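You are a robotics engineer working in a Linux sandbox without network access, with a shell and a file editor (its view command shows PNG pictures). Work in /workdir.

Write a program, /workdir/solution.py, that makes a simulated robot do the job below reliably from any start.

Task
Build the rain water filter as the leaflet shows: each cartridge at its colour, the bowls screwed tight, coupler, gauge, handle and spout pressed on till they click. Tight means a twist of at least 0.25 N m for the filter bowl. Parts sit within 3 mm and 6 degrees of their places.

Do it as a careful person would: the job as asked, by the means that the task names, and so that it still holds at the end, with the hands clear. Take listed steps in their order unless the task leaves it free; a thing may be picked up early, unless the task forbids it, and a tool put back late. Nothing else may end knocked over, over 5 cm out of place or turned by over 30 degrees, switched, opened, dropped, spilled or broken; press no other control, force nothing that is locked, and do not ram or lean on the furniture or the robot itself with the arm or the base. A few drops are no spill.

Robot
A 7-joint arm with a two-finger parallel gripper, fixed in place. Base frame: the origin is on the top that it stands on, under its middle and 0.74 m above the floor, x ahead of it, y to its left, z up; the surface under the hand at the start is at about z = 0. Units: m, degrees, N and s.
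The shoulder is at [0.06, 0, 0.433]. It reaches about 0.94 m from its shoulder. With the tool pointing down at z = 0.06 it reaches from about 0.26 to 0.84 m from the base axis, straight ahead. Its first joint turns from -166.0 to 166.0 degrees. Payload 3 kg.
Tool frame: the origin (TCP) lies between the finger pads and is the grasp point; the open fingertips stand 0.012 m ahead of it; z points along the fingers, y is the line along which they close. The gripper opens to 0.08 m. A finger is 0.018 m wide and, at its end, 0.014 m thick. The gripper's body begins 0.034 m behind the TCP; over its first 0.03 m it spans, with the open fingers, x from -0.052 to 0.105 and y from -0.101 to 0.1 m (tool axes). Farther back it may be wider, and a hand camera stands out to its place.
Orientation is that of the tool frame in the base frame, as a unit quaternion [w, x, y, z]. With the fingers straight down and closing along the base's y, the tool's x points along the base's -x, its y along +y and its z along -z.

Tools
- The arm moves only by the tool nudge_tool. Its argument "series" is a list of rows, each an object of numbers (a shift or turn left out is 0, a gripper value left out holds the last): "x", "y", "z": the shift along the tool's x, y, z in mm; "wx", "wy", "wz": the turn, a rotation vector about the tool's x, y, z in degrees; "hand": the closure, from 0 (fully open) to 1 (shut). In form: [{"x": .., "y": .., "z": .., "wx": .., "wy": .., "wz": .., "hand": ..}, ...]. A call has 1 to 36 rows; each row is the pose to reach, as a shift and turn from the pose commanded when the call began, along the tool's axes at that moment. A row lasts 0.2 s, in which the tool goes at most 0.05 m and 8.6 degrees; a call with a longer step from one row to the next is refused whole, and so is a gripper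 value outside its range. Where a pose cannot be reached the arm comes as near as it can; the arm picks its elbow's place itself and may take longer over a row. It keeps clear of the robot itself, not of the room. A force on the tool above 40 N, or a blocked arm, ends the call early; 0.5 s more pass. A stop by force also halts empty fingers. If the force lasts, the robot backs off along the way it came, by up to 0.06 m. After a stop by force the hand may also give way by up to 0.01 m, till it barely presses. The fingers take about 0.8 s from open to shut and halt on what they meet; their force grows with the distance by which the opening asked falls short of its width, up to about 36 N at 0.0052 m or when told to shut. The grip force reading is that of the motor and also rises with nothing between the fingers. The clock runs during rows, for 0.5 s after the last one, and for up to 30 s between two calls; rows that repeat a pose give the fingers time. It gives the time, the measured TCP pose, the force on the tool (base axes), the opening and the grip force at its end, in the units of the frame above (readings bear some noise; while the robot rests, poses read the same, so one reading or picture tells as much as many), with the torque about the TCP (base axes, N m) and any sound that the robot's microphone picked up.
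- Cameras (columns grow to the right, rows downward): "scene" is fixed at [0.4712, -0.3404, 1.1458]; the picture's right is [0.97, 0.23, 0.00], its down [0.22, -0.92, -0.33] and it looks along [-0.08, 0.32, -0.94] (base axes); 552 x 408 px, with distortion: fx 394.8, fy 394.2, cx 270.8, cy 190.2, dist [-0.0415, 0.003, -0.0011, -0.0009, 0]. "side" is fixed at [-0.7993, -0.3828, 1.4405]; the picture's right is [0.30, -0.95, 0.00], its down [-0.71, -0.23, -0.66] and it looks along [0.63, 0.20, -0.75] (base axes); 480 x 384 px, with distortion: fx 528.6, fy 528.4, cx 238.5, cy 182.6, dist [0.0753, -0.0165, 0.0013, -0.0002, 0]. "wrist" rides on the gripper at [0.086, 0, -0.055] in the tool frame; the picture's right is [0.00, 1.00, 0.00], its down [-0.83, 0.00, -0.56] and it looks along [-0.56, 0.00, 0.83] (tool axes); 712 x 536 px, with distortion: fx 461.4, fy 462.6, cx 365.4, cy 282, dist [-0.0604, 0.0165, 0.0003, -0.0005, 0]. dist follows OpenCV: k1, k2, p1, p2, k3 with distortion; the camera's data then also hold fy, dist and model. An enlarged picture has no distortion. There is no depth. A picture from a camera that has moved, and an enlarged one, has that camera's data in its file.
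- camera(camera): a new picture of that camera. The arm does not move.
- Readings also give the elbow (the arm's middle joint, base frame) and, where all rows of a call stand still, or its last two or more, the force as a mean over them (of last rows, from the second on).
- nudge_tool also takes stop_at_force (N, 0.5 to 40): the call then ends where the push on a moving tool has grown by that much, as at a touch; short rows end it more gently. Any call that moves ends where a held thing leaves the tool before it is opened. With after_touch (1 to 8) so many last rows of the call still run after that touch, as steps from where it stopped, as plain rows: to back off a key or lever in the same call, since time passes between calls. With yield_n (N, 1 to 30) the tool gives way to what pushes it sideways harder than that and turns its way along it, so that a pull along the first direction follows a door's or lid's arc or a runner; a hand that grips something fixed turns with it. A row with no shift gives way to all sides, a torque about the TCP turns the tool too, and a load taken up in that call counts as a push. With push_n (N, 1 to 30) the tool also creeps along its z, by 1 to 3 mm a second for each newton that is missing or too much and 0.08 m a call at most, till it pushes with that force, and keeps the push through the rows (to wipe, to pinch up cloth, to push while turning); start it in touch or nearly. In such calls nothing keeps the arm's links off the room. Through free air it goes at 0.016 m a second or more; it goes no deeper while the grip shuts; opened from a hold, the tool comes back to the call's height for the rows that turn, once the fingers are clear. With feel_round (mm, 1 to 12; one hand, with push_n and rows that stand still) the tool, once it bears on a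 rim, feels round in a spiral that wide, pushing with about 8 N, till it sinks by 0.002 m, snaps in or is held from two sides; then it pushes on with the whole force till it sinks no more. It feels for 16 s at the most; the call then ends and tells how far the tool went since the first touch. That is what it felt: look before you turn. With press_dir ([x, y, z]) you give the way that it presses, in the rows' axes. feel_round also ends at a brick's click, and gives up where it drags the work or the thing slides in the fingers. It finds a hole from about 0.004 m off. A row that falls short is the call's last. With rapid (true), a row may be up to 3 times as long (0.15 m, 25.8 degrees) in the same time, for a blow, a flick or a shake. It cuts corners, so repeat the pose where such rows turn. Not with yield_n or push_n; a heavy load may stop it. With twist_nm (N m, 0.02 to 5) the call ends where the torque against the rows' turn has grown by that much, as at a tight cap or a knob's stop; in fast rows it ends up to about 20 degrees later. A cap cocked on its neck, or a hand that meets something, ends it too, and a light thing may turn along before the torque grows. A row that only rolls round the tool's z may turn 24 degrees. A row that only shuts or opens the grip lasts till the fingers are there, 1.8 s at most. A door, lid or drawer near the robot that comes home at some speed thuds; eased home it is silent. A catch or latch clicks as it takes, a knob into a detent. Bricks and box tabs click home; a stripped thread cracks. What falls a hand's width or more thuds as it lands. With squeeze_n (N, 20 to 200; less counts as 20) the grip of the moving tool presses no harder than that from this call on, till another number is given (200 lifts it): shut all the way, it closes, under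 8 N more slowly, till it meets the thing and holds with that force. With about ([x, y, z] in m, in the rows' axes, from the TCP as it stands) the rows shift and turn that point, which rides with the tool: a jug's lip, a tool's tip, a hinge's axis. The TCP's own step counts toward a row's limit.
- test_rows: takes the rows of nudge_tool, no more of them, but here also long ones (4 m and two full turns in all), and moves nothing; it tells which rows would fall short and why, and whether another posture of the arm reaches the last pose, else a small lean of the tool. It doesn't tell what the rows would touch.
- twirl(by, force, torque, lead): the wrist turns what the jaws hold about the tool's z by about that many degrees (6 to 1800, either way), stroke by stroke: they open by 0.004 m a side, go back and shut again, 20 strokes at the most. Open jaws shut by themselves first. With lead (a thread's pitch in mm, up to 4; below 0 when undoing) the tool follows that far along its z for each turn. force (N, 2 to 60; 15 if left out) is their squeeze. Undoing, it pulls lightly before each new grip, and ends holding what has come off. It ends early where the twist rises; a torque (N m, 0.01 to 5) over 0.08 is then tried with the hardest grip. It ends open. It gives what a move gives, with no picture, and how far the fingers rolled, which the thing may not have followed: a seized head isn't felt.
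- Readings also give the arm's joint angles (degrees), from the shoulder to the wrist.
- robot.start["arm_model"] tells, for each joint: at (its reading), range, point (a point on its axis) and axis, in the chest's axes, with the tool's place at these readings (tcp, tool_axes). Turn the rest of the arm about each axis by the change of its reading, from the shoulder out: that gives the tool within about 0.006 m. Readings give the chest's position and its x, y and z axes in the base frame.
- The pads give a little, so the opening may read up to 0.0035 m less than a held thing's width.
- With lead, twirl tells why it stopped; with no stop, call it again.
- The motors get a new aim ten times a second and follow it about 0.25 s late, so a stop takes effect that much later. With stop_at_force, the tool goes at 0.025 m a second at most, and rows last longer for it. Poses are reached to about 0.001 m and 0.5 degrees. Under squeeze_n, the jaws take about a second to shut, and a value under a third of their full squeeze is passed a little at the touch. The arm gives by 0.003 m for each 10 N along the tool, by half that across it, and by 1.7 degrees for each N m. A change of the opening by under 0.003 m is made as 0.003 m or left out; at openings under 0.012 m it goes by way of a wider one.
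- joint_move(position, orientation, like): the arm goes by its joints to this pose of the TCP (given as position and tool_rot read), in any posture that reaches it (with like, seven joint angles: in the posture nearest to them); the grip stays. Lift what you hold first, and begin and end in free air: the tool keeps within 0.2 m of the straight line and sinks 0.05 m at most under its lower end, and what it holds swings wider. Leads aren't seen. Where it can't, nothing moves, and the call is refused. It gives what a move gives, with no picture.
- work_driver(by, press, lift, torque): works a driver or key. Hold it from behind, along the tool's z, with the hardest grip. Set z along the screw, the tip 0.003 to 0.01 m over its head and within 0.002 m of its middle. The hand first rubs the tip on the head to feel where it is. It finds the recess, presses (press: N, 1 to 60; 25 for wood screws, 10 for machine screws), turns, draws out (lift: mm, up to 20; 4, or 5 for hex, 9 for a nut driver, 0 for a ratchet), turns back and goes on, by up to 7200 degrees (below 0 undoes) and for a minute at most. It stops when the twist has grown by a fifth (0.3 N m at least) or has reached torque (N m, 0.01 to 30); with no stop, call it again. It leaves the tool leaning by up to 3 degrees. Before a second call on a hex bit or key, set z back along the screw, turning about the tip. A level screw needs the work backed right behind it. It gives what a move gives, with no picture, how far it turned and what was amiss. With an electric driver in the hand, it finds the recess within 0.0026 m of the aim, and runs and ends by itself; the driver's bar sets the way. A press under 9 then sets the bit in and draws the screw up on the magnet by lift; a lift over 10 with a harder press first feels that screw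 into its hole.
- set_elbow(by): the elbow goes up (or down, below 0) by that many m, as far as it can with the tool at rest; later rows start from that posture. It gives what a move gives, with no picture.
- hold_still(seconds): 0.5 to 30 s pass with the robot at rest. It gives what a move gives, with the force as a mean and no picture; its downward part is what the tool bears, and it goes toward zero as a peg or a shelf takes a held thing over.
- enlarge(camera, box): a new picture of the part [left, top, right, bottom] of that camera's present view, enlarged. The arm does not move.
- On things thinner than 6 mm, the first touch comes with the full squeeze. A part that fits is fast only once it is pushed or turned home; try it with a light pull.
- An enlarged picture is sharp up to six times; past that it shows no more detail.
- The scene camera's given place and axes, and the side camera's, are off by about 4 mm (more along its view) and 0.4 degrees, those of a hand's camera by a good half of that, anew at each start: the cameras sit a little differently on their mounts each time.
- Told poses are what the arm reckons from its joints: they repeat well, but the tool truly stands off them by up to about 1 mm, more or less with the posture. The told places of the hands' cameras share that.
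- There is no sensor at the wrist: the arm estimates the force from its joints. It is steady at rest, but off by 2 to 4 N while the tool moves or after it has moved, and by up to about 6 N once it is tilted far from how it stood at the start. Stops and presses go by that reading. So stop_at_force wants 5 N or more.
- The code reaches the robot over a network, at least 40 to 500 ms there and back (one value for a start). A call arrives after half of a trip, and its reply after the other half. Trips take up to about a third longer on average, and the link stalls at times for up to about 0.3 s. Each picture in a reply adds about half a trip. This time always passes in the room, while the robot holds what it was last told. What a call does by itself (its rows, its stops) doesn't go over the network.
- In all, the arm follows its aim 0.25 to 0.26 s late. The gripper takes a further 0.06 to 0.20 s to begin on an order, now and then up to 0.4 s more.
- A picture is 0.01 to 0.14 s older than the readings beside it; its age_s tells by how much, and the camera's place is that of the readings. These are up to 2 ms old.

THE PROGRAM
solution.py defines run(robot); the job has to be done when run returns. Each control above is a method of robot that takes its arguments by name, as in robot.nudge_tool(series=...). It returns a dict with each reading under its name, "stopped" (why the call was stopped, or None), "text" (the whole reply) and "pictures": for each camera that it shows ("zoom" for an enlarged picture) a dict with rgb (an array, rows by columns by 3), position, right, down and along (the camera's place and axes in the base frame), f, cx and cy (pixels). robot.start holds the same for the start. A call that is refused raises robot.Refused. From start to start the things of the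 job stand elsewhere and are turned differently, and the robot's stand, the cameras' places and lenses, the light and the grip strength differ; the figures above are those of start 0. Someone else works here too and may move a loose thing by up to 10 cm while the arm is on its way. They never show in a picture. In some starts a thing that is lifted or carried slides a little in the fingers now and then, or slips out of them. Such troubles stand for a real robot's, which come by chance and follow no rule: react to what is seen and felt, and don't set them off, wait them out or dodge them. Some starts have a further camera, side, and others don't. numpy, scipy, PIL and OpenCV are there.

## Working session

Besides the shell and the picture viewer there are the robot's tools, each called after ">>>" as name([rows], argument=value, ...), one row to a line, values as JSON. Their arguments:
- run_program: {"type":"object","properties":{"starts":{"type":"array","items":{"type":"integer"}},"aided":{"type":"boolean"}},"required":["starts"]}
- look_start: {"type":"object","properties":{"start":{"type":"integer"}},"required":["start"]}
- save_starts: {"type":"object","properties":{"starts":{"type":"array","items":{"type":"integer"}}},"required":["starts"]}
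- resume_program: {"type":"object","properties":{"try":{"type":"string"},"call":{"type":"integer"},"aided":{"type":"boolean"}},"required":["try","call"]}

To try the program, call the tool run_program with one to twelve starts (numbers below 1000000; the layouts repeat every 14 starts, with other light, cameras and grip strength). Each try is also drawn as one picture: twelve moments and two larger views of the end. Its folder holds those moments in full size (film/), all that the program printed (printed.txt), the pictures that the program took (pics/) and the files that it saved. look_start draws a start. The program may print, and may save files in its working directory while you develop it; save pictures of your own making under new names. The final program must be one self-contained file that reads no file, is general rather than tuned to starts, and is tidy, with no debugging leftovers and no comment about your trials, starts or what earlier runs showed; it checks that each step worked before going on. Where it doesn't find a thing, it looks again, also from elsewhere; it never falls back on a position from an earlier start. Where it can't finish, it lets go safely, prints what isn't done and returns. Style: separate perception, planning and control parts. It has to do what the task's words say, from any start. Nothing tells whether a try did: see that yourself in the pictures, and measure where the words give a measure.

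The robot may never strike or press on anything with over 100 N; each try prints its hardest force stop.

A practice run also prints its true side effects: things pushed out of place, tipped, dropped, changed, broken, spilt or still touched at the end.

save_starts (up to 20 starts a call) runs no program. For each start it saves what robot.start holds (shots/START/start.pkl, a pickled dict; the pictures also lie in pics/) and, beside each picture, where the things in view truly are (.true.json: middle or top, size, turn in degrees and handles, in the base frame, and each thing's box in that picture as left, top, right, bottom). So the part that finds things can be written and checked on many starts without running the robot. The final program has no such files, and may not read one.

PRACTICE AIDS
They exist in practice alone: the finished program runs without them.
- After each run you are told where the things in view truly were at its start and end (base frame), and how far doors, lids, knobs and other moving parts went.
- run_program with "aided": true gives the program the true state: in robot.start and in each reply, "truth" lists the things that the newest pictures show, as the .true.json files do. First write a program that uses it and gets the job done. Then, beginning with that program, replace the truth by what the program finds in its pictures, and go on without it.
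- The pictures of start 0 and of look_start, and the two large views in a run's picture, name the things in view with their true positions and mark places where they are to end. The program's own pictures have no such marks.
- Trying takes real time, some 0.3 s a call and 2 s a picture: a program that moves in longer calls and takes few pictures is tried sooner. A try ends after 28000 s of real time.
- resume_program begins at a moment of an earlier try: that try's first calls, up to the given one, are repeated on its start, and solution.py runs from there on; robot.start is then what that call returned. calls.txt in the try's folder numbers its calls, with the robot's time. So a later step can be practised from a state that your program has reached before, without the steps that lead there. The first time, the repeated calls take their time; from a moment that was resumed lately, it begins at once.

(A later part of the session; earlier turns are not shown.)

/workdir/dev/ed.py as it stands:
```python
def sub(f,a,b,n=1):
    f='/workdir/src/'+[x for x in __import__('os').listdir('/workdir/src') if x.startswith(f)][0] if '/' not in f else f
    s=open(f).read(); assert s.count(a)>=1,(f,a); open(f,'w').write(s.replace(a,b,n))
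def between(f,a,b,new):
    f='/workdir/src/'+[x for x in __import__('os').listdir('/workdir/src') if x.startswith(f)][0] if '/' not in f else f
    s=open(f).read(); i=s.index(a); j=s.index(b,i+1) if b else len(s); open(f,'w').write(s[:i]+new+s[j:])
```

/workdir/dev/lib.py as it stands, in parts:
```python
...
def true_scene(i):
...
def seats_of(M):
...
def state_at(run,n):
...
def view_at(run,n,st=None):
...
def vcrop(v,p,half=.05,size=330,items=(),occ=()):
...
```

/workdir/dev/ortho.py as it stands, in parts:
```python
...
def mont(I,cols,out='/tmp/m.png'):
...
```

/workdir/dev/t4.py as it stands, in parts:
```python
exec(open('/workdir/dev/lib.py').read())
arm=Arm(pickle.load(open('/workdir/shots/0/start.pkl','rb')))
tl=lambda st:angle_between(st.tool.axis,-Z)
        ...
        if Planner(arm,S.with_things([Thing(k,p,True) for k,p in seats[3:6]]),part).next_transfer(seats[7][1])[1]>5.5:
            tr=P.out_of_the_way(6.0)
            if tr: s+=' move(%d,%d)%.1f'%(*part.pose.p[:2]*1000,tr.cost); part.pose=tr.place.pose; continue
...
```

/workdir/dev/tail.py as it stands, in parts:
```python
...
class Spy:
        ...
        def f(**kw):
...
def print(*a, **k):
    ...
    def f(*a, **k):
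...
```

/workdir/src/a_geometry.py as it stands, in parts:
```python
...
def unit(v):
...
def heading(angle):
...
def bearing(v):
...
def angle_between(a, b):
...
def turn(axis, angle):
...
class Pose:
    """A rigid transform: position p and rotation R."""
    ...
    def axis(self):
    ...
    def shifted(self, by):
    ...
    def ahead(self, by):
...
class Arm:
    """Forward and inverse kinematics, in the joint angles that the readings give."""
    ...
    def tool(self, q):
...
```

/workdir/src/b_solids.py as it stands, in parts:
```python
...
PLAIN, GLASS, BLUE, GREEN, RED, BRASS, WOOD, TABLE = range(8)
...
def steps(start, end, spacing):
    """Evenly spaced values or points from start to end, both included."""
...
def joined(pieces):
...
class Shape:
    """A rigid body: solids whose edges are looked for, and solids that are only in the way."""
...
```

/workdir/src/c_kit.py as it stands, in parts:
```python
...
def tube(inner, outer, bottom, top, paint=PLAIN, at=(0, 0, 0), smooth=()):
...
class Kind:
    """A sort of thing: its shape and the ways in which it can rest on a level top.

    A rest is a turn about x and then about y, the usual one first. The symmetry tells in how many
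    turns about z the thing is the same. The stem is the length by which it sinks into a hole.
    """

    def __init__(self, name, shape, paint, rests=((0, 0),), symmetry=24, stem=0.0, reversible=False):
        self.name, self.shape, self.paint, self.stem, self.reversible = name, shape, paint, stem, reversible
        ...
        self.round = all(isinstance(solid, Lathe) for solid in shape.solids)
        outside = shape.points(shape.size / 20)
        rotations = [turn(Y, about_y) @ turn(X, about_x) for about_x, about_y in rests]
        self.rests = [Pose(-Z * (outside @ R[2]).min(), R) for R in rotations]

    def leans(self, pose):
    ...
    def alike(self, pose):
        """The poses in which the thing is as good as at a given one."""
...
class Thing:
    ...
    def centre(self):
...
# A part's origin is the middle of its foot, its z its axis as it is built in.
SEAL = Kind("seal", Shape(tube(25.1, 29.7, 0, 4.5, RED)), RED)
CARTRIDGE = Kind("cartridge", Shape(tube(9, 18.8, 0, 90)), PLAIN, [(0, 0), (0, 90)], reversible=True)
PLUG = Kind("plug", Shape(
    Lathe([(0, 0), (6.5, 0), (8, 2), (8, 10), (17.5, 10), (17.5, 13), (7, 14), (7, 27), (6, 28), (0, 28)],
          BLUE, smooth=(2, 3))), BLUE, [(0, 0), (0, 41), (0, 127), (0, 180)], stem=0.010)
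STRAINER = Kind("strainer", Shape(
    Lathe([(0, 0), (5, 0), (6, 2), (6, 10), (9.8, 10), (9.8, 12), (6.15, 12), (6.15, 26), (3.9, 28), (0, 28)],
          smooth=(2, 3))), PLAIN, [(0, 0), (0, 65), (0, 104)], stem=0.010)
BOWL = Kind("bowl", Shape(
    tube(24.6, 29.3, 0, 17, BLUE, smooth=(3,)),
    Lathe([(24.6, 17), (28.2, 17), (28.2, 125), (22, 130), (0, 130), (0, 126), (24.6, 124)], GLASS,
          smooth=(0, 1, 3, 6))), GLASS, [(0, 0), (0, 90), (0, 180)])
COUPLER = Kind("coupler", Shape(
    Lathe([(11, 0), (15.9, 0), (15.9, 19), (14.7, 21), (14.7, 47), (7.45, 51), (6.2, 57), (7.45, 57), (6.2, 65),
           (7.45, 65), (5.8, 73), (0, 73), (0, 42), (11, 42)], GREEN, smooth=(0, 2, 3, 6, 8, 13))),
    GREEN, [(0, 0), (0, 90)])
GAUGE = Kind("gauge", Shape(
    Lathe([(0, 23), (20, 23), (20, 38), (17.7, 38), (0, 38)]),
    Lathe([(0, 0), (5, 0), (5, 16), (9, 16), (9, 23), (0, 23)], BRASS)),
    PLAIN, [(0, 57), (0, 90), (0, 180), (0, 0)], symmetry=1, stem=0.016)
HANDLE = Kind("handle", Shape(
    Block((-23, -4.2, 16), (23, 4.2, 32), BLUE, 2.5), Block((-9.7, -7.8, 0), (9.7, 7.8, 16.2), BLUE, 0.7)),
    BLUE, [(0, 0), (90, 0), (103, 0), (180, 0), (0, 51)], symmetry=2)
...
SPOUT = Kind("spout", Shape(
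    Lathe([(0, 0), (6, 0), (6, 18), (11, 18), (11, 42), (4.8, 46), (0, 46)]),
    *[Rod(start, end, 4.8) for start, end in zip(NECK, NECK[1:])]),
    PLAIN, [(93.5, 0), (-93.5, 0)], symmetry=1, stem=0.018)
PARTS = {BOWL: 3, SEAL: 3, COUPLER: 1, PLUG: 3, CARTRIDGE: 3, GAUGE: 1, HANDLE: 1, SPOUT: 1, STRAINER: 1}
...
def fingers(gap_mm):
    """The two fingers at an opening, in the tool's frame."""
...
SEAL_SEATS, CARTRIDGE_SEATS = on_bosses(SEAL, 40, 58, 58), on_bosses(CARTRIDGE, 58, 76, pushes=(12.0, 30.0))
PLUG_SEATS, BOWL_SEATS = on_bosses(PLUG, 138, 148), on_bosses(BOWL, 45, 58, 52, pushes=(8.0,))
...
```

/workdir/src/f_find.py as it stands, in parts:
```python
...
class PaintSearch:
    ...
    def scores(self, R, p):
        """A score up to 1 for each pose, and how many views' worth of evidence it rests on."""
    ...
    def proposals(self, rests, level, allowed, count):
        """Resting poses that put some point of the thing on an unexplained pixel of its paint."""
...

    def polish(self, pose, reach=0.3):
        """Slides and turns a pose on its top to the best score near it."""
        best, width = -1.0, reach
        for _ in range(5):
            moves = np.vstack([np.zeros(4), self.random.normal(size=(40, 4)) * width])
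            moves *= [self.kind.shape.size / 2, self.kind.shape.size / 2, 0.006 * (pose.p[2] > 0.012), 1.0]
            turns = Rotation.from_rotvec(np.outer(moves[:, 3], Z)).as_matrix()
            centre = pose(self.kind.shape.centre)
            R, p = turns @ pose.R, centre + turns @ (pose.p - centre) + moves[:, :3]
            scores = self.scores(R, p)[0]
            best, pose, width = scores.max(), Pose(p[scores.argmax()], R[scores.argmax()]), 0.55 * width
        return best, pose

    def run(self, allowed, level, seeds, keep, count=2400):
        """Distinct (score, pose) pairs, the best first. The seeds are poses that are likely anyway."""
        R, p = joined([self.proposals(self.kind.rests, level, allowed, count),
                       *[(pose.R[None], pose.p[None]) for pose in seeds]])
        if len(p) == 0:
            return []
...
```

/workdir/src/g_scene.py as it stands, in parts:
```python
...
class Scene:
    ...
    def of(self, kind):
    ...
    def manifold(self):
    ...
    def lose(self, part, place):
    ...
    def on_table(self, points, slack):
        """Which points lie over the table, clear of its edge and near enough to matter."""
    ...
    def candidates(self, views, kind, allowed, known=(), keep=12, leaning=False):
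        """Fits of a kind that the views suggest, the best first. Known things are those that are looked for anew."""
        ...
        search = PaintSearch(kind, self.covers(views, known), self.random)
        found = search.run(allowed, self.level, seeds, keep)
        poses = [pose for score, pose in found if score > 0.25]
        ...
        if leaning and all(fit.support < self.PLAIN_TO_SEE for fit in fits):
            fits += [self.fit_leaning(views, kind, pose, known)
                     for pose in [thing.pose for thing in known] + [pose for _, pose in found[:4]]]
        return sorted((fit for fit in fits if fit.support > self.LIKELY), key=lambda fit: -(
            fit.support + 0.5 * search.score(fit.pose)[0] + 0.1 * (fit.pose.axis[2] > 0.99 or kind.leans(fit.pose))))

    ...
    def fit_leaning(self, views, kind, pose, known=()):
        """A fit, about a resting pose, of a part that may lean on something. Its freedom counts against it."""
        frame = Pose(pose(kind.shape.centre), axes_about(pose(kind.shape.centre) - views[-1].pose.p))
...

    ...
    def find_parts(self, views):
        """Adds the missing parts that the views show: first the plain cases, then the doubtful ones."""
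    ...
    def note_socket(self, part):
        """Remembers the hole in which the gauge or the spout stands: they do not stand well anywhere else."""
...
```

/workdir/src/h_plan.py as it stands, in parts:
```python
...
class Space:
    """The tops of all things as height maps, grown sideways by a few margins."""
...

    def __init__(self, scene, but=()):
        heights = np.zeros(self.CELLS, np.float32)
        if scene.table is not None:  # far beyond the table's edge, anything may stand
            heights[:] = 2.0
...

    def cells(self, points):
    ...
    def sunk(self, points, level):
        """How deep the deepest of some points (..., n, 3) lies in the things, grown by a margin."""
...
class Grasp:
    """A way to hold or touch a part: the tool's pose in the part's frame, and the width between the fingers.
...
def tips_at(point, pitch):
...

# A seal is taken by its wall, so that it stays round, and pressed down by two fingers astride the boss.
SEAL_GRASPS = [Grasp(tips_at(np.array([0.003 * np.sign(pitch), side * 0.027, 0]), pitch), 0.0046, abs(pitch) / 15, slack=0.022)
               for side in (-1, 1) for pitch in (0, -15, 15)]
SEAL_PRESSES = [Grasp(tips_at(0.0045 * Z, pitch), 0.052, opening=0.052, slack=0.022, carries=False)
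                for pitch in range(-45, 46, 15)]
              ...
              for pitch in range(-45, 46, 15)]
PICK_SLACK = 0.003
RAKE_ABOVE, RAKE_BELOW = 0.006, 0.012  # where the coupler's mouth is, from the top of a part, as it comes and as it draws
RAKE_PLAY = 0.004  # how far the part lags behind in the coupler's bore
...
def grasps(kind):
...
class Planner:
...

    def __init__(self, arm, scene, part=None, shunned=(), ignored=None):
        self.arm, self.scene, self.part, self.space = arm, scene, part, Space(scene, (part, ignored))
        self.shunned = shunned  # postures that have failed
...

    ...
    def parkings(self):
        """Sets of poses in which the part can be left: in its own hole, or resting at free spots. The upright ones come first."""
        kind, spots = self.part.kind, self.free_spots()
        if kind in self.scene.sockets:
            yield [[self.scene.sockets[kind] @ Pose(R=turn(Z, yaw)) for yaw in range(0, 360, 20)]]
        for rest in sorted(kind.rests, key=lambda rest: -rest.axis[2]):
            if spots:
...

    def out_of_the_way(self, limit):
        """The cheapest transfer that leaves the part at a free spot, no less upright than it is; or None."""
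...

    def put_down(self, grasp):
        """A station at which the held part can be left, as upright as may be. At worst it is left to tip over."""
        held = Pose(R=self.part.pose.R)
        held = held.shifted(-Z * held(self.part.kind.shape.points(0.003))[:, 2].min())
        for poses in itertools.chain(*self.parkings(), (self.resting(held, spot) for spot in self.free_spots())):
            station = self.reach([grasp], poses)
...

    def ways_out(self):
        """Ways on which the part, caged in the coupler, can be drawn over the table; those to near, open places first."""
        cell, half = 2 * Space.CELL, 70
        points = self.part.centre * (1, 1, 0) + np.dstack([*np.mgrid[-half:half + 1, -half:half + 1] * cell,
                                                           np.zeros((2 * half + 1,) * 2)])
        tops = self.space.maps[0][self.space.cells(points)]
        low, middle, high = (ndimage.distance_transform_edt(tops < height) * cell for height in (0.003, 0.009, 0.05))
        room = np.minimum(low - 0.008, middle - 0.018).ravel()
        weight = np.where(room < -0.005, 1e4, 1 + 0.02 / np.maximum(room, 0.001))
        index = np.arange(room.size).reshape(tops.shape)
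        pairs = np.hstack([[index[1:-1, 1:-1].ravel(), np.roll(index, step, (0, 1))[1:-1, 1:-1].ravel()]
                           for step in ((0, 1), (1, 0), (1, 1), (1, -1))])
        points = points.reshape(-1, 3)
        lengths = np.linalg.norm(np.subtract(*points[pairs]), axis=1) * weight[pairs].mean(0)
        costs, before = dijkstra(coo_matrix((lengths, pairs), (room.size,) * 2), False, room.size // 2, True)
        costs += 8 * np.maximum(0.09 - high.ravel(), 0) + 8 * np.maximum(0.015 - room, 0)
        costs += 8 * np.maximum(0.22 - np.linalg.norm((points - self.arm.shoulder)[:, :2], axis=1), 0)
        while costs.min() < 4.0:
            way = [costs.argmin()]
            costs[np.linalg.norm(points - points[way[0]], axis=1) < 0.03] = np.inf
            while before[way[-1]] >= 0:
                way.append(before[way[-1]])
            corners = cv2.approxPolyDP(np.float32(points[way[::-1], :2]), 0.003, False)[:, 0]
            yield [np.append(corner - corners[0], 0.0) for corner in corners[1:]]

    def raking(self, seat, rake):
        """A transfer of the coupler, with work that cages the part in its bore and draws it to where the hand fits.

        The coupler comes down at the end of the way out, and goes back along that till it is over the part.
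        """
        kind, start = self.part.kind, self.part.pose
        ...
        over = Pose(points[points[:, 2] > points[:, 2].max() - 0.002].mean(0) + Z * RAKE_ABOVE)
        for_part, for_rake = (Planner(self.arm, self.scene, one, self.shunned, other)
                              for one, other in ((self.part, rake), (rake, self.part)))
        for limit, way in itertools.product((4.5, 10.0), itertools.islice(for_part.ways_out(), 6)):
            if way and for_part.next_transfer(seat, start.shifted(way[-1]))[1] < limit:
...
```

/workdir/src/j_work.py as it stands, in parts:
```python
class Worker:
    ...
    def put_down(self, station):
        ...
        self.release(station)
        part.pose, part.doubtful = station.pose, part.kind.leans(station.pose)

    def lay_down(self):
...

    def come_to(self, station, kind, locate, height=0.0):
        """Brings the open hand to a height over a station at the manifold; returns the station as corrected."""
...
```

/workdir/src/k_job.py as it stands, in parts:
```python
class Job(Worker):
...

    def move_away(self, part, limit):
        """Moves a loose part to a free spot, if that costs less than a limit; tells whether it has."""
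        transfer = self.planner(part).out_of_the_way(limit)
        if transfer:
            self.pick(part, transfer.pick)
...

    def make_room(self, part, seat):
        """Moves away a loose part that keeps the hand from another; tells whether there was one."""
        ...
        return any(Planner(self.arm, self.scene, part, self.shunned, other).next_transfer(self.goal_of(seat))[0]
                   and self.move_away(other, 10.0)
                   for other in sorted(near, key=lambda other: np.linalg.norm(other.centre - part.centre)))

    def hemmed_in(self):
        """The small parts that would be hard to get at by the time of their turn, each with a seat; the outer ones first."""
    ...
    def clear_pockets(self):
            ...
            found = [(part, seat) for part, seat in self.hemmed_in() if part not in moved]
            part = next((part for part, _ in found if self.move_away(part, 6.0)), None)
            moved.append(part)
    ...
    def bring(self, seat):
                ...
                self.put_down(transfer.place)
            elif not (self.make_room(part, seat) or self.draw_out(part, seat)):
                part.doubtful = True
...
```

```bash
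cd /workdir; cat > /tmp/e.py <<'E'
exec(open('/workdir/dev/ed.py').read())
sub('c','''        outside = shape.points(shape.size / 20)
        rotations = [turn(Y, about_y) @ turn(X, about_x) for about_x, about_y in rests]
        self.rests = [Pose(-Z * (outside @ R[2]).min(), R) for R in rotations]
''','''        self.rests = [self.on_level(turn(Y, about_y) @ turn(X, about_x)) for about_x, about_y in rests]
        self.leanings = [self.on_level(turn(Y, tilt) @ turn(Z, spin)) for tilt in range(15, 90 if reversible else 180, 15)
                         for spin in range(0, 360 // symmetry, 30)]

    def on_level(self, R):
        """The pose with a certain turn in which the thing's lowest point is at no height."""
        return Pose(-Z * (self.shape.points(self.shape.size / 20) @ R[2]).min(), R)
''')
sub('c',"A rest is a turn about x and then about y, the usual one first. The symmetry tells in how many\n    turns about z the thing is the same. The stem is the length by which it sinks into a hole.",
"A rest is a turn about x and then about y, the usual one first; the leanings are poses that need a prop.\n    The symmetry tells in how many turns about z the thing is the same. The stem is the length by which\n    it sinks into a hole.")
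sub('c','SEAL = Kind("seal", Shape(tube(25.1, 29.7, 0, 4.5, RED)), RED)','SEAL = Kind("seal", Shape(tube(25.1, 29.7, 0, 4.5, RED)), RED, [(0, 0), (0, 90)], reversible=True)')
sub('f','''    def polish(self, pose, reach=0.3):
        """Slides and turns a pose on its top to the best score near it."""
        best, width = -1.0, reach
        for _ in range(5):
            moves = np.vstack([np.zeros(4), self.random.normal(size=(40, 4)) * width])
            moves *= [self.kind.shape.size / 2, self.kind.shape.size / 2, 0.006 * (pose.p[2] > 0.012), 1.0]
            turns = Rotation.from_rotvec(np.outer(moves[:, 3], Z)).as_matrix()
''','''    def polish(self, pose):
        """Slides and turns a pose on its top to the best score near it. One that leans may also tilt."""
        best, width, size, leans = -1.0, 0.3, self.kind.shape.size, self.kind.leans(pose)
        spread = [size / 2, size / 2, size / 3 if leans else 0.006 * (pose.p[2] > 0.012), 0.6 * leans, 0.6 * leans, 1.0]
        for _ in range(9 if leans else 5):
            moves = np.vstack([np.zeros(6), self.random.normal(size=(40, 6)) * width]) * spread
            turns = Rotation.from_rotvec(moves[:, 3:]).as_matrix()
''')
sub('f',"R[scores.argmax()]), 0.55 * width","R[scores.argmax()]), width * (0.75 if leans else 0.55)")
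sub('f','''    def run(self, allowed, level, seeds, keep, count=2400):
        """Distinct (score, pose) pairs, the best first. The seeds are poses that are likely anyway."""
        R, p = joined([self.proposals(self.kind.rests, level, allowed, count),
                       *[(pose.R[None], pose.p[None]) for pose in seeds]])
''','''    def run(self, rests, allowed, level, seeds, keep, count=2400):
        """Distinct (score, pose) pairs, the best first. The seeds are poses that are likely anyway."""
        R, p = joined([self.proposals(rests, level, allowed, count), *[(pose.R[None], pose.p[None]) for pose in seeds]])
''')
sub('g',"found = search.run(allowed, self.level, seeds, keep)","found = search.run(kind.rests, allowed, self.level, seeds, keep)")
sub('g','''            fits += [self.fit_leaning(views, kind, pose, known)
                     for pose in [thing.pose for thing in known] + [pose for _, pose in found[:4]]]
''','''            found = found[:3] + search.run(kind.leanings, allowed, self.level, [], 5, 6000)[:3]
            fits += [self.fit_leaning(views, kind, pose, known)
                     for pose in [thing.pose for thing in known] + [pose for score, pose in found if score > 0.15]]
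''')
sub('g','"""A fit, about a resting pose, of a part that may lean on something.','"""A fit, about a pose, of a part that may lean on something.')
sub('h','''# A seal is taken by its wall, so that it stays round, and pressed down by two fingers astride the boss.
SEAL_GRASPS = [Grasp(tips_at(np.array([0.003 * np.sign(pitch), side * 0.027, 0]), pitch), 0.0046, abs(pitch) / 15, slack=0.022)
               for side in (-1, 1) for pitch in (0, -15, 15)]
''','''# A seal is taken by its wall, so that it stays round, or by its faces if it stands on edge.
# It is pressed down by two fingers astride the boss.
SEAL_GRASPS = [Grasp(tips_at(np.array([0.003 * np.sign(pitch), side * 0.027, 0]), pitch), 0.0046, abs(pitch) / 15,
                     slack=0.022, inserts=abs(pitch) < 20)
               for side in (-1, 1) for pitch in (0, -15, 15, -30, 30, -45, 45)]
SEAL_GRASPS += [Grasp(Pose((0.0274, 0, 0.00225), turn(Z, swing) @ np.column_stack([-side * Y, side * Z, -X])).ahead(-0.004),
                      0.0045, 1.0 + abs(swing) / 100, inserts=False)
                for side in (-1, 1) for swing in range(-60, 61, 30)]
''')
sub('h','''        """Sets of poses in which the part can be left: in its own hole, or resting at free spots. The upright ones come first."""
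''','''        """Sets of poses in which the part can be left: in its own hole, or at free spots. The upright ones come first.

        A seal that is left leaning falls flat.
        """
''')
sub('h',"for rest in sorted(kind.rests, key=lambda rest: -rest.axis[2]):","for rest in sorted(kind.rests[:1] + kind.leanings if kind is SEAL else kind.rests, key=lambda rest: -rest.axis[2]):")
between('h',"    def out_of_the_way(","    def put_down(",'''    def out_of_the_way(self, point, limit):
        """The cheapest transfer that leaves the part farther from a point, as upright as may be; or None."""
        def distance(pose):
            return np.linalg.norm((pose(self.part.kind.shape.centre) - point)[:2])

        for parking in self.parkings():
            least = max(distance(self.part.pose), max(map(distance, parking[0])) - 0.025) + 0.01
            poses = [pose for pose in parking[0] if distance(pose) > least]
            transfer = poses and self.transfer(self.part.pose, poses, limit=limit)
            if transfer:
                return transfer
        return None

''')
sub('h','''        held = Pose(R=self.part.pose.R)
        held = held.shifted(-Z * held(self.part.kind.shape.points(0.003))[:, 2].min())
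''','''        held = self.part.kind.on_level(self.part.pose.R)
''')
between('h',"    def ways_out(","    def raking(",'''    def ways_out(self):
        """Ways on which the part, caged in the coupler, can be drawn over the table to open places, passage by passage."""
        half = 140
        points = self.part.centre * (1, 1, 0) + np.dstack([*np.mgrid[-half:half + 1, -half:half + 1] * Space.CELL,
                                                           np.zeros((2 * half + 1,) * 2)])
        tops = self.space.maps[0][self.space.cells(points)]
        low, middle, high = (ndimage.distance_transform_edt(tops < height).ravel() * Space.CELL for height in (0.003, 0.009, 0.05))
        index, points = np.arange(tops.size).reshape(tops.shape), points.reshape(-1, 3)
        pairs = np.hstack([[index[1:-1, 1:-1].ravel(), np.roll(index, step, (0, 1))[1:-1, 1:-1].ravel()]
                           for step in ((0, 1), (1, 0), (1, 1), (1, -1))])
        room = np.minimum(low - 0.008, middle - 0.018)
        weight = np.where(room < -0.006, 1e4, 1 + 0.12 / np.maximum(room + 0.007, 0.001) ** 0.5 * np.exp(-room / 0.008))
        at_end = 8 * (np.maximum(0.09 - high, 0) + np.maximum(0.015 - room, 0)
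                      + np.maximum(0.22 - np.linalg.norm((points - self.arm.shoulder)[:, :2], axis=1), 0))
        for _ in range(3):
            lengths = np.linalg.norm(np.subtract(*points[pairs]), axis=1) * weight[pairs].mean(0)
            costs, before = dijkstra(coo_matrix((lengths, pairs), (room.size,) * 2), False, room.size // 2, True)
            costs += at_end
            for _ in range(4):
                if costs.min() > 4.0:
                    return
                way = [costs.argmin()]
                costs[np.linalg.norm(points - points[way[0]], axis=1) < 0.03] = np.inf
                while before[way[-1]] >= 0:
                    way.append(before[way[-1]])
                corners = cv2.approxPolyDP(np.float32(points[way[::-1], :2]), 0.002, False)[:, 0]
                yield [np.append(corner - corners[0], 0.0) for corner in corners[1:]]
            weight[np.linalg.norm(points - points[way[-min(18, len(way))]], axis=1) < 0.025] = 1e4

''')
sub('h',"itertools.islice(for_part.ways_out(), 6)","for_part.ways_out()")
sub('k','''    def move_away(self, part, limit):
        """Moves a loose part to a free spot, if that costs less than a limit; tells whether it has."""
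        transfer = self.planner(part).out_of_the_way(limit)
''','''    def move_away(self, part, point, limit):
        """Moves a loose part away from a point, if that costs less than a limit; tells whether it has."""
        transfer = self.planner(part).out_of_the_way(point, limit)
''')
sub('k',"self.move_away(other, 10.0)","self.move_away(other, part.centre, 10.0)")
sub('k',"self.move_away(part, 6.0)","self.move_away(part, part.centre, 6.0)")
sub('j','''        part.pose, part.doubtful = station.pose, part.kind.leans(station.pose)
''','''        part.pose = station.pose
        if part.kind.leans(part.pose):
            self.scene.lose(part, part.centre)
''')
sub('/workdir/dev/t4.py',"P.out_of_the_way(6.0)","P.out_of_the_way(part.centre,6.0)")
E
python /tmp/e.py; cat > /tmp/a.py <<'E'
exec(open('/workdir/dev/lib.py').read())
import os
def first(run,i): return sorted(int(f[6:10]) for f in os.listdir('/workdir/runs/'+run) if f.startswith('state_'))[i]
st=state_at('037_start54',first('037_start54',2)); S=st['scene']; arm=st['arm']; p=min(S.of(PLUG),key=lambda t:np.linalg.norm(t.centre[:2]-(0.168,-0.072))); rake=S.of(COUPLER)[0]
goal=S.manifold.pose@PLUG_SEATS[1].pose
t=time.time()
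for way in Planner(arm,S,p,(),rake).ways_out(): print([tuple(map(int,w[:2]*1000)) for w in way])
print(time.time()-t); tr=Planner(arm,S,p).raking(goal,rake); print(tr and (tr.cost,tr.pick.grasp.width,tr.pick.grasp.pitch,tr.place.tool.p-tr.place.work[len(tr.place.work)//2].p),time.time()-t)
# spout arch
st=state_at('037_start53',415); S=st['scene']; p=[t for t in S.of(PLUG) if not t.fixed][0]; sp=S.of(SPOUT)[0]; goal=S.manifold.pose@PLUG_SEATS[0].pose
t=time.time(); tr=Planner(arm,S,sp).out_of_the_way(p.centre,10); print(tr and (tr.cost,tr.place.pose.p,bearing(tr.place.pose.R[:,0]),bearing(sp.pose.R[:,0])),time.time()-t)
sp.pose=tr.place.pose; tr,c=Planner(arm,S,p).next_transfer(goal); print(c)
# seal
run='037_start44'; st=state_at(run,229); S=st['scene']; V=[view_at(run,n,st) for n in (227,229)]
for vs in ([V[0]],V):
    t=time.time(); F=S.candidates(vs,SEAL,S.on_table,leaning=True); print([(round(f.support,2),np.round(f.pose(SEAL.shape.centre)*1000),round(angle_between(f.pose.axis,Z))) for f in F],time.time()-t)
S.find_parts(V); seal=[t for t in S.of(SEAL) if not t.fixed][0]; print(seal.centre,seal.pose.axis)
mont([vcrop(v,seal.centre,.06,400,[seal.body]) for v in V],2)
goal=(S.manifold.pose@SEAL_SEATS[0].pose).shifted(Z*.018); t=time.time(); tr,c=Planner(arm,S,seal).next_transfer(goal); print(c,tr and (tr.pick.tool.axis,tr.pick.grasp.pitch,tr.place.pose.axis),time.time()-t)
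E
python /tmp/a.py
```

```text
[(-1, 41), (30, 115), (30, 178), (70, 217)]
[(-1, 41), (28, 109), (28, 189), (32, 208), (70, 247)]
[(-1, 41), (30, 115), (30, 178), (82, 229), (98, 229)]
[(-1, 41), (28, 109), (28, 189), (98, 259)]
[(8, 0), (18, -10), (20, -18), (46, -43), (54, -43), (86, -75), (93, -94)]
[(8, 0), (18, -10), (20, -18), (46, -43), (54, -43), (86, -75), (96, -97), (135, -134)]
[(8, 0), (18, -10), (20, -18), (46, -43), (54, -43), (86, -75), (96, -97), (132, -131), (132, -164)]
[(8, 0), (18, -10), (20, -18), (46, -43), (54, -43), (78, -67)]
[(20, -2)]
0.5552816390991211
(np.float64(6.3713311856459764), 0.0149, 59.99999999999997, array([ 0.0956, -0.0977,  0.018 ])) 10.400519371032715
(np.float64(1.909859693839201), array([ 0.2481, -0.2426,  0.0043]), 119.99999999999999, -116.37438314373313) 29.016984939575195
24.0
[(np.float64(0.78), array([331., 345.,  30.]), 90)] 0.614408016204834
[(np.float64(0.76), array([331., 345.,  29.]), 90), (np.float64(0.76), array([331., 345.,  29.]), 90), (np.float64(0.76), array([331., 345.,  29.]), 90)] 0.5166120529174805
[0.3312 0.3454 0.0295] [ 0.0217 -0.9998 -0.0023]
14.517170605259011 (array([-0.4999, -0.0088, -0.866 ]), 90.0, array([-0.9077,  0.3304,  0.2588])) 0.7880127429962158
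```

View /tmp/m.png

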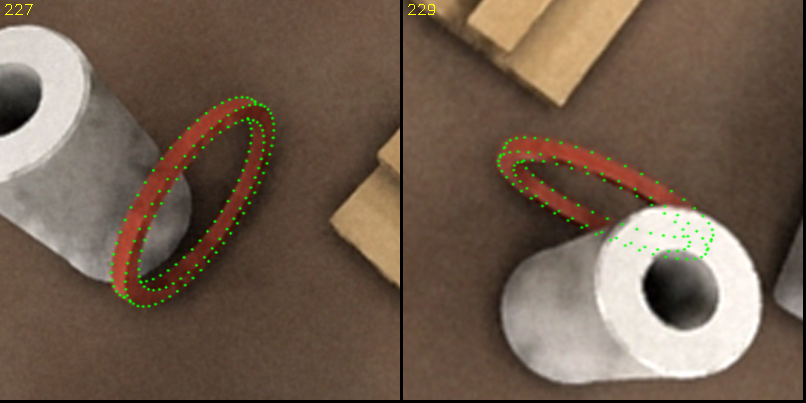

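```bash
cd /workdir; cat > /tmp/e.py <<'E'
exec(open('/workdir/dev/ed.py').read())
sub('h',"shunned=(), ignored=None):","shunned=(), ignored=()):")
sub('h',"Space(scene, (part, ignored))","Space(scene, (part, *ignored))")
sub('h',"Planner(self.arm, self.scene, one, self.shunned, other)","Planner(self.arm, self.scene, one, self.shunned, [other])")
E
python /tmp/e.py; cat > /tmp/a.py <<'E'
exec(open('/workdir/dev/lib.py').read())
st=state_at('037_start53',415); S=st['scene']; arm=st['arm']; p=[t for t in S.of(PLUG) if not t.fixed][0]; sp=S.of(SPOUT)[0]; goal=S.manifold.pose@PLUG_SEATS[0].pose
print(p.pose.axis)
for ig in ([sp],[sp]+S.of(HANDLE),[sp]+S.of(HANDLE)+S.of(GAUGE),S.of(HANDLE)):
    t=time.time(); tr,c=Planner(arm,S,p,(),ig).next_transfer(goal); print([x.kind.name for x in ig],round(c,1),tr and (round(tr.cost,1),tr.pick.grasp.width,round(tr.pick.grasp.pitch),tr.pick.tool.axis,tr.pick.tool.R[:,1],tr.place.pose.axis),'%.1fs'%(time.time()-t))
E
python /tmp/a.py
```

```text
[ 0.7482 -0.2611 -0.61  ]
['spout'] 24.0 None 0.7s
['spout', 'handle'] 24.0 None 0.1s
['spout', 'handle', 'gauge'] 24.0 None 0.1s
['handle'] 24.0 None 0.1s
```

```bash
cd /workdir; cat > /tmp/e.py <<'E'
exec(open('/workdir/dev/ed.py').read())
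sub('h','''PICK_SLACK = 0.003
''','''PUSHES = [Grasp(tips_at(0 * Z, pitch), 0.0, opening=0.0, slack=0.0001, carries=False) for pitch in range(-60, 61, 15)]
PICK_SLACK = 0.003
''')
sub('h','''    def ways_out(self):
''','''    def pushing(self, seat):
        """A station from which the shut fingers push the part straight to where the hand can take it; or None."""
        start, centre = self.part.pose, self.part.centre
        points = start(self.part.kind.shape.points(0.003))
        core, low, top = points - 0.004 * unit(points - centre) + 0.002 * Z, points[:, 2].min(), points[:, 2].max()
        ways = [length * heading(angle) for length in (0.035, 0.07, 0.11) for angle in range(0, 360, 15)]
        ways = [way for way in ways if self.scene.on_table((centre + way)[None], -0.05)[0]
                and self.space.sunk(core + steps(0 * Z, way, 0.006)[1:, None], 0).max() < 0.001]
        ways.sort(key=lambda way: np.linalg.norm(way) / 3 - self.space.room((points + way + 0.005 * Z)[None], 0.0)[0])
        for way in self.scene.random.permutation(ways[:4]).tolist() + ways[4:]:
            for height in steps(low + 0.002, max(top - 0.005, low + 0.002), 0.007):
                behind = 0.02 - ((points[points[:, 2] > height - 0.002] - centre) @ unit(way)).min()
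                poses = [Pose([*(centre - behind * unit(way))[:2], height], turn(Z, bearing(way) + yaw)) for yaw in range(0, 360, 15)]
                station = self.reach(PUSHES, poses, list(map(Pose, steps(0 * Z, way + 0.009 * unit(way), 0.015)[1:])))
                if station and station.cost < 7:
                    if self.next_transfer(seat, start.shifted(way))[0]:
                        return station
                    break
        return None

    def ways_out(self):
''')
sub('j','''    def come_to(self''','''    def push(self, part, station):
        """Pushes a loose part along the station's work with the shut fingers. It has to be looked for afterwards."""
        self.hand.open_to(0.0)
        self.enter(station)
        self.way_back = [station.aside, station.top]
        self.advance(station.aside.shifted(0.01 * Z))
        self.hand.move(station.aside, station.tool, guard=Hand.TOUCH, length=0.002)
        self.hand.move(*station.work[-1:], length=0.004)
        self.scene.lose(part, self.hand.tool.p * (1, 1, 0))
        back = self.hand.tool.shifted(0.006 * unit(station.tool.p - station.work[-1].p))
        self.way_back = [back, back.shifted(Z * station.rise)]
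        self.retreat()

    def come_to(self''')
between('k',"    def make_room(","    def hemmed_in(",'''    def push_out(self, part, seat):
        """Pushes a part that the hand cannot take to where it can; tells whether there was a way to."""
        station = self.planner(part).pushing(self.goal_of(seat))
        if station:
            self.push(part, station)
        return station is not None

    def make_room(self, part, seat):
        """Moves away one of the loose parts that keep the hand from another; tells whether there was one."""
        def free_without(others):
            planner = Planner(self.arm, self.scene, part, self.shunned, others)
            return planner.next_transfer(self.goal_of(seat))[0] or planner.pushing(self.goal_of(seat))

        near = [other for other in self.scene.things if other.kind in PARTS and not other.fixed and other is not part
                and np.linalg.norm(other.centre - part.centre) < 0.14 + other.kind.shape.size]
        if not (near and free_without(near)):
            return False
        for other in sorted(near, key=lambda other: -np.linalg.norm((other.centre - part.centre)[:2])):
            fewer = [one for one in near if one is not other]
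            near = fewer if fewer and free_without(fewer) else near
        return any(self.move_away(other, part.centre, 10.0) for other in near)

''')
sub('k',"(self.make_room(part, seat) or self.draw_out(part, seat))","(self.push_out(part, seat) or self.make_room(part, seat) or self.draw_out(part, seat))")
E
python /tmp/e.py; grep -n "def steps" -A6 src/a_geometry.py; grep -n "def unit" -A5 src/a_geometry.py; cat > /tmp/a.py <<'E'
exec(open('/workdir/dev/lib.py').read())
st=state_at('037_start53',415); S=st['scene']; arm=st['arm']; p=[t for t in S.of(PLUG) if not t.fixed][0]; sp=S.of(SPOUT)[0]; goal=S.manifold.pose@PLUG_SEATS[0].pose
for ig in ([],[sp]):
    t=time.time(); s=Planner(arm,S,p,(),ig).pushing(goal); print([x.kind.name for x in ig],s and (round(s.cost,1),s.pose.p-p.centre*(1,1,0),s.work[-1].p-s.tool.p,s.tool.axis,s.back,s.rise),'%.1fs'%(time.time()-t))
E
python /tmp/a.py
```

```text
27:def unit(v):
28-    v = np.asarray(v, float)
29-    return v / np.maximum(np.linalg.norm(v, axis=-1, keepdims=True), 1e-12)
30-
31-
32-def wrap(angle):
[] None 0.4s
['spout'] None 22.8s
```

```bash
cd /workdir; grep -n "def steps" -A6 src/*.py; cat > /tmp/a.py <<'E'
exec(open('/workdir/dev/lib.py').read())
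st=state_at('037_start53',415); S=st['scene']; arm=st['arm']; p=[t for t in S.of(PLUG) if not t.fixed][0]; sp=S.of(SPOUT)[0]; goal=S.manifold.pose@PLUG_SEATS[0].pose
P=Planner(arm,S,p,(),[sp])
for a in range(0,360,45):
    t=time.time(); tr,c=P.next_transfer(goal,p.pose.shifted(.07*heading(a))); print(a,round(c,1),tr and (round(tr.cost,1),tr.pick.grasp.width,round(tr.pick.grasp.pitch),tr.pick.tool.axis,tr.place.pose.axis),'%.1fs'%(time.time()-t))
r=P.reach
def f(g,poses,m):
    t=time.time(); s=r(g,poses,m); print(np.round((poses[0].p-p.centre*(1,1,0))*1000),np.round(m[-1].p*1000),s and round(s.cost,1),'%.1fs'%(time.time()-t)); return s
P.reach=f
import io,contextlib
b=io.StringIO()
with contextlib.redirect_stdout(b): P.pushing(goal)
print('\n'.join(b.getvalue().split('\n')[:25]))
E
python /tmp/a.py
```

```text
src/b_solids.py:15:def steps(start, end, spacing):
src/b_solids.py-16-    """Evenly spaced values or points from start to end, both included."""
src/b_solids.py-17-    return np.linspace(start, end, int(np.linalg.norm(np.subtract(end, start)) / spacing) + 2)
src/b_solids.py-18-
src/b_solids.py-19-
src/b_solids.py-20-def circle(radius, spacing):
src/b_solids.py-21-    """Level unit vectors, about a spacing apart on a circle."""
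0 24.0 None 0.5s
45 24.0 None 0.1s
90 24.0 None 0.1s
135 24.0 None 0.1s
180 24.0 None 0.3s
225 24.0 None 0.3s
270 24.0 None 0.3s
315 24.0 None 0.3s
[19. 32.  2.] [-22. -38.   0.] None 0.0s
[19. 32.  8.] [-22. -38.   0.] None 0.0s
[19. 32. 14.] [-22. -38.   0.] None 0.0s
[18. 32. 19.] [-22. -38.   0.] None 0.0s
[18. 31. 25.] [-22. -38.   0.] 0.4 0.3s
[30. 17.  2.] [-38. -22.   0.] None 0.0s
[30. 17.  8.] [-38. -22.   0.] None 0.0s
[30. 17. 14.] [-38. -22.   0.] None 0.0s
[30. 17. 19.] [-38. -22.   0.] None 0.0s
[30. 17. 25.] [-38. -22.   0.] 0.3 0.4s
[25. 25.  2.] [-31. -31.   0.] None 0.0s
[25. 25.  8.] [-31. -31.   0.] None 0.0s
[25. 25. 14.] [-31. -31.   0.] None 0.0s
[25. 25. 19.] [-31. -31.   0.] None 0.0s
[25. 25. 25.] [-31. -31.   0.] 0.4 0.5s
[10. 36.  2.] [-11. -43.   0.] None 0.0s
[10. 36.  8.] [-11. -43.   0.] None 0.0s
[10. 36. 14.] [-11. -43.   0.] None 0.0s
[10. 36. 19.] [-11. -43.   0.] None 0.0s
[ 9. 34. 25.] [-11. -43.   0.] 0.7 0.7s
[ 0. 38.  2.] [ -0. -44.   0.] None 0.0s
[ 0. 38.  8.] [ -0. -44.   0.] None 0.0s
[ 0. 38. 14.] [ -0. -44.   0.] None 0.0s
[ 0. 37. 19.] [ -0. -44.   0.] None 0.0s
[ 0. 34. 25.] [ -0. -44.   0.] 0.8 0.5s
```

```bash
cd /workdir; cat > /tmp/a.py <<'E'
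exec(open('/workdir/dev/lib.py').read())
st=state_at('037_start53',415); S=st['scene']; arm=st['arm']; p=[t for t in S.of(PLUG) if not t.fixed][0]; sp=S.of(SPOUT)[0]; goal=S.manifold.pose@PLUG_SEATS[0].pose
P=Planner(arm,S,p,(),[sp]); G=grasps(PLUG)
start=p.pose.shifted(.07*heading(240)); print(start(PLUG.shape.points(.002))[:,2].min(), PLUG.rests[2].p, start.p)
def feas(poses):
    o=Options(P,G,poses,slack=PICK_SLACK); return sorted({(round(g.width*1000),round(g.pitch*np.sign(g.pose.axis[0]+1e-9)),round(1000*np.linalg.norm(g.pose.p[:2]))) for g,c in zip(G,o.costs.min(1)) if c<np.inf})
print(feas(PLUG.alike(start)))
for r in PLUG.rests: print(np.round(r.axis,2),feas(P.resting(r,P.free_spots()[0])))
E
python /tmp/a.py
```

```text
0.0003169118653211199 [0.     0.     0.0218] [ 0.1722 -0.3493  0.0223]
[(35, -150, 5), (35, -135, 0), (35, -135, 2), (35, -135, 4), (35, -135, 7), (35, -120, 0), (35, -120, 3), (35, -120, 5), (35, -120, 9), (35, -105, 0), (35, -105, 3), (35, -105, 6), (35, -105, 10), (35, 90, 0), (35, 90, 3), (35, 90, 6), (35, 90, 10), (35, 105, 0), (35, 105, 3), (35, 105, 6), (35, 105, 10), (35, 120, 0), (35, 120, 3), (35, 120, 5), (35, 120, 9), (35, 135, 0), (35, 135, 2), (35, 135, 4), (35, 135, 7), (35, 150, 5)]
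[0. 0. 1.] [(14, -60, 3), (14, -60, 5), (14, -60, 9), (14, -45, 4), (14, -45, 7), (14, -30, 2), (14, -30, 3), (14, -30, 5), (14, -15, 1), (14, -15, 2), (14, -15, 3), (14, 0, 0), (14, 15, 1), (14, 15, 2), (14, 15, 3), (14, 30, 1), (14, 30, 3), (14, 30, 5), (35, -45, 4), (35, -45, 7), (35, -30, 3), (35, -30, 5), (35, -15, 1), (35, -15, 2), (35, -15, 3), (35, 0, 0), (35, 15, 1), (35, 15, 2), (35, 15, 3), (35, 30, 3), (35, 30, 5)]
[0.66 0.   0.75] [(14, -105, 10), (14, -90, 0), (14, -90, 3), (14, -90, 6), (14, -90, 10), (14, -75, 0), (14, -75, 3), (14, -75, 6), (14, -75, 10), (14, -60, 3), (14, -60, 5), (14, -60, 9), (14, -45, 4), (14, -45, 7), (14, -30, 2), (14, -30, 3), (14, -30, 5), (14, -15, 1), (14, -15, 2), (14, -15, 3), (14, 0, 0), (14, 15, 1), (14, 15, 2), (14, 15, 3), (14, 30, 1), (14, 30, 3), (14, 30, 5), (14, 45, 4), (14, 45, 7), (14, 60, 3), (14, 60, 5), (14, 60, 9), (14, 75, 0), (14, 75, 3), (14, 75, 6), (14, 75, 10), (35, -90, 3), (35, -90, 6), (35, -90, 10), (35, -75, 3), (35, -75, 6), (35, -75, 10), (35, -60, 3), (35, -60, 5), (35, -60, 9), (35, -45, 0), (35, -45, 2), (35, -45, 4), (35, -45, 7), (35, -30, 2), (35, -30, 3), (35, -30, 5), (35, -15, 1), (35, -15, 2), (35, -15, 3), (35, 0, 0), (35, 15, 1), (35, 15, 2), (35, 15, 3), (35, 30, 1), (35, 30, 3), (35, 30, 5), (35, 45, 0), (35, 45, 2), (35, 45, 4), (35, 45, 7), (35, 60, 3), (35, 60, 5), (35, 60, 9)]
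[ 0.8  0.  -0.6] [(35, -165, 1), (35, -165, 2), (35, -165, 3), (35, -150, 0), (35, -150, 2), (35, -150, 3), (35, -150, 5), (35, -135, 0), (35, -135, 2), (35, -135, 4), (35, -135, 7), (35, -120, 0), (35, -120, 3), (35, -120, 5), (35, -120, 9), (35, -105, 0), (35, -105, 3), (35, -105, 6), (35, -105, 10), (35, 75, 0), (35, 75, 3), (35, 75, 6), (35, 75, 10), (35, 90, 3), (35, 90, 6), (35, 90, 10), (35, 105, 0), (35, 105, 3), (35, 105, 6), (35, 105, 10), (35, 120, 0), (35, 120, 3), (35, 120, 5), (35, 120, 9), (35, 135, 0), (35, 135, 2), (35, 135, 4), (35, 135, 7), (35, 150, 0), (35, 150, 1), (35, 150, 3), (35, 150, 5), (35, 180, 0)]
[ 0.  0. -1.] [(35, -165, 0), (35, -165, 1), (35, -165, 2), (35, -165, 3), (35, -150, 0), (35, -150, 2), (35, -150, 3), (35, -150, 5), (35, 135, 0), (35, 135, 2), (35, 135, 4), (35, 135, 7), (35, 150, 0), (35, 150, 1), (35, 150, 3), (35, 150, 5), (35, 165, 0), (35, 165, 1), (35, 165, 2), (35, 165, 3), (35, 180, 0)]
```

```bash
cd /workdir; cat > /tmp/e.py <<'E'
exec(open('/workdir/dev/ed.py').read())
sub('c',"symmetry=24, stem=0.0, reversible=False):","symmetry=24, stem=0.0, reversible=False, tipping=()):")
sub('c','''        self.leanings =''','''        self.tipping = [self.on_level(turn(Y, tilt)) for tilt in tipping]
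        self.leanings =''')
between('c',"    A rest is a turn about x",'    """\n\n    def __init__','''    A rest is a turn about x and then about y, the usual one first; the leanings are poses that need a prop.
    Let go at a tipping tilt, it falls into a more upright rest. The symmetry tells in how many turns about z
    the thing is the same. The stem is the length by which it sinks into a hole.
''')
sub('c',"[(0, 0), (0, 90)], reversible=True)\nCARTRIDGE","[(0, 0), (0, 90)], reversible=True, tipping=(60, 72))\nCARTRIDGE")
sub('c',"[(0, 0), (0, 41), (0, 127), (0, 180)], stem=0.010)","[(0, 0), (0, 41), (0, 127), (0, 180)], stem=0.010, tipping=(60,))")
sub('h','''The upright ones come first.

        A seal that is left leaning falls flat.
        """
''','''The upright ones come first."""
''')
sub('h',"sorted(kind.rests[:1] + kind.leanings if kind is SEAL else kind.rests, key","sorted(kind.rests + kind.tipping, key")
between('h',"    def pushing(","    def ways_out(",'''    def pushing(self, seat):
        """A station from which the shut fingers push the part straight to where the hand can take it; or None."""
        start, centre = self.part.pose, self.part.centre
        points = start(self.part.kind.shape.points(0.003))
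        core, low, top = points - 0.004 * unit(points - centre) + 0.002 * Z, points[:, 2].min(), points[:, 2].max()
        ways = [length * heading(angle) for length in (0.035, 0.07, 0.11) for angle in range(0, 360, 15)]
        ways = [way for way in ways if self.scene.on_table((centre + way)[None], -0.05)[0]
                and self.space.sunk(core + steps(0 * Z, way, 0.006)[1:, None], 0).max() < 0.001]
        ways.sort(key=lambda way: np.linalg.norm(way) / 4 + self.random.normal(0, 0.002)
                  - self.space.room((points + way + 0.04 * Z)[None], 0.0)[0] - self.space.room((points + way + 0.002 * Z)[None], 0.0)[0])
        tried = 0
        for way in ways:
            along, station = unit(way), None
            for height in steps(low + 0.002, max(top - 0.005, low + 0.002), 0.007):
                behind = centre + along * (((points[points[:, 2] > height - 0.002] - centre) @ along).min() - 0.02)
                poses = [Pose([*behind[:2], height], turn(Z, bearing(way) + yaw)) for yaw in range(0, 360, 15)]
                station = station or self.reach(PUSHES, poses, list(map(Pose, steps(0 * Z, way + 0.009 * along, 0.015)[1:])))
            if station and station.cost < 7:
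                if self.next_transfer(seat, start.shifted(way))[0]:
                    return station
                tried += 1
                if tried == 8:
                    break
        return None

''')
E
python /tmp/e.py; cat > dev/t5.py <<'E'
"""every rest of every kind on the open table -> chain to the seat"""
exec(open('/workdir/dev/lib.py').read())
arm=Arm(pickle.load(open('/workdir/shots/0/start.pkl','rb')))
def stage(i,kind):
    S=true_scene(i); seats=seats_of(S.manifold.pose); order=[SEAL,CARTRIDGE,PLUG,BOWL,STRAINER,COUPLER,GAUGE,SPOUT,HANDLE]
    for k,p in seats:
        if order.index(k)<order.index(kind):
            t=[t for t in S.of(k) if not t.fixed][0]; t.pose=swivelled(k,p) if k is SPOUT else p; t.fixed=True
    for t in S.things: S.note_socket(t)
    goal=[p for k,p in seats if k is kind][-1]; goal=swivelled(kind,goal) if kind is SPOUT else goal.shifted(Z*.018) if kind is SEAL else goal
    return S,goal,[t for t in S.of(kind) if not t.fixed][0]
def chain(S,part,goal):
    s=''
    for step in range(5):
        tr,c=Planner(arm,S,part).next_transfer(goal)
        if tr is None: return s+' FAIL',False
        s+=' %.1f>%.0f'%(tr.cost,angle_between(tr.place.pose.axis,Z)); part.pose=tr.place.pose
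        if np.linalg.norm(part.pose.p-goal.p)<1e-6: return s,True
        if part.kind.leans(part.pose):
            r=part.kind.rests[0 if part.kind is SEAL else 1]; part.pose=Pose(part.pose.p*(1,1,0),turn(Z,bearing(part.pose.axis)))@r
    return s+' LOOP',False
if __name__=='__main__':
  for i in map(int,sys.argv[1:]):
    for kind in PARTS:
        out=[]; t0=time.time()
        for rest in kind.rests:
            S,goal,part=stage(i,kind); P=Planner(arm,S,part); poses=P.resting(rest,P.free_spots()[1]); part.pose=poses[S.random.integers(len(poses))]
            out.append('%.0f:'%angle_between(rest.axis,Z)+chain(S,part,goal)[0])
        print(i,kind.name,' | '.join(out),'%.0fs'%(time.time()-t0),flush=True)
E
(python dev/t5.py 3 > /tmp/o1 2>&1 &  python dev/t5.py 11 > /tmp/o2 2>&1; wait); cat /tmp/o1 /tmp/o2
```

```text
3 bowl 0: 2.5>0 | 90: 2.6>0 | 180: 1.8>90 2.5>0 9s
3 seal 0: 2.5>0 | 90: 3.2>60 2.5>0 5s
3 coupler 0: 1.0>0 | 90: 2.1>0 2s
3 plug 0: 2.8>0 | 41: 1.9>0 | 127: 3.4>60 1.8>0 | 180: 2.6>127 3.4>60 1.8>0 11s
3 cartridge 0: 2.0>0 | 90: 2.6>0 3s
3 gauge 57: 4.3>0 | 90: 2.0>0 1.1>0 | 180: FAIL | 0: 1.7>0 4s
3 handle 0: 3.6>0 | 90: 3.9>0 | 103: 5.1>0 | 180: FAIL | 51: 0.9>0 3.7>0 7s
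3 spout 94: 3.5>0 | 94: 2.4>0 4.6>0 36s
3 strainer 0: 0.8>0 | 65: 1.4>0 | 104: 3.0>0 2s
11 bowl 0: 0.5>0 | 90: 2.6>0 | 180: 2.0>90 2.8>0 11s
11 seal 0: 0.0>0 | 90: 3.2>60 0.0>0 4s
11 coupler 0: 0.9>0 | 90: 2.6>0 2s
11 plug 0: 0.6>0 | 41: 1.1>0 | 127: 2.9>60 1.3>0 | 180: 2.3>127 4.0>60 1.3>0 10s
11 cartridge 0: 0.3>0 | 90: 1.7>0 3s
11 gauge 57: 1.1>0 0.6>0 | 90: 3.0>0 0.6>0 | 180: FAIL | 0: 0.6>0 5s
11 handle 0: 3.9>0 | 90: 4.9>0 | 103: 1.1>90 FAIL | 180: FAIL | 51: 5.1>0 9s
11 spout 94: 2.3>0 3.0>0 | 94: 2.4>0 2.5>0 40s
11 strainer 0: 0.6>0 | 65: 1.5>0 | 104: 3.7>0 1s
```

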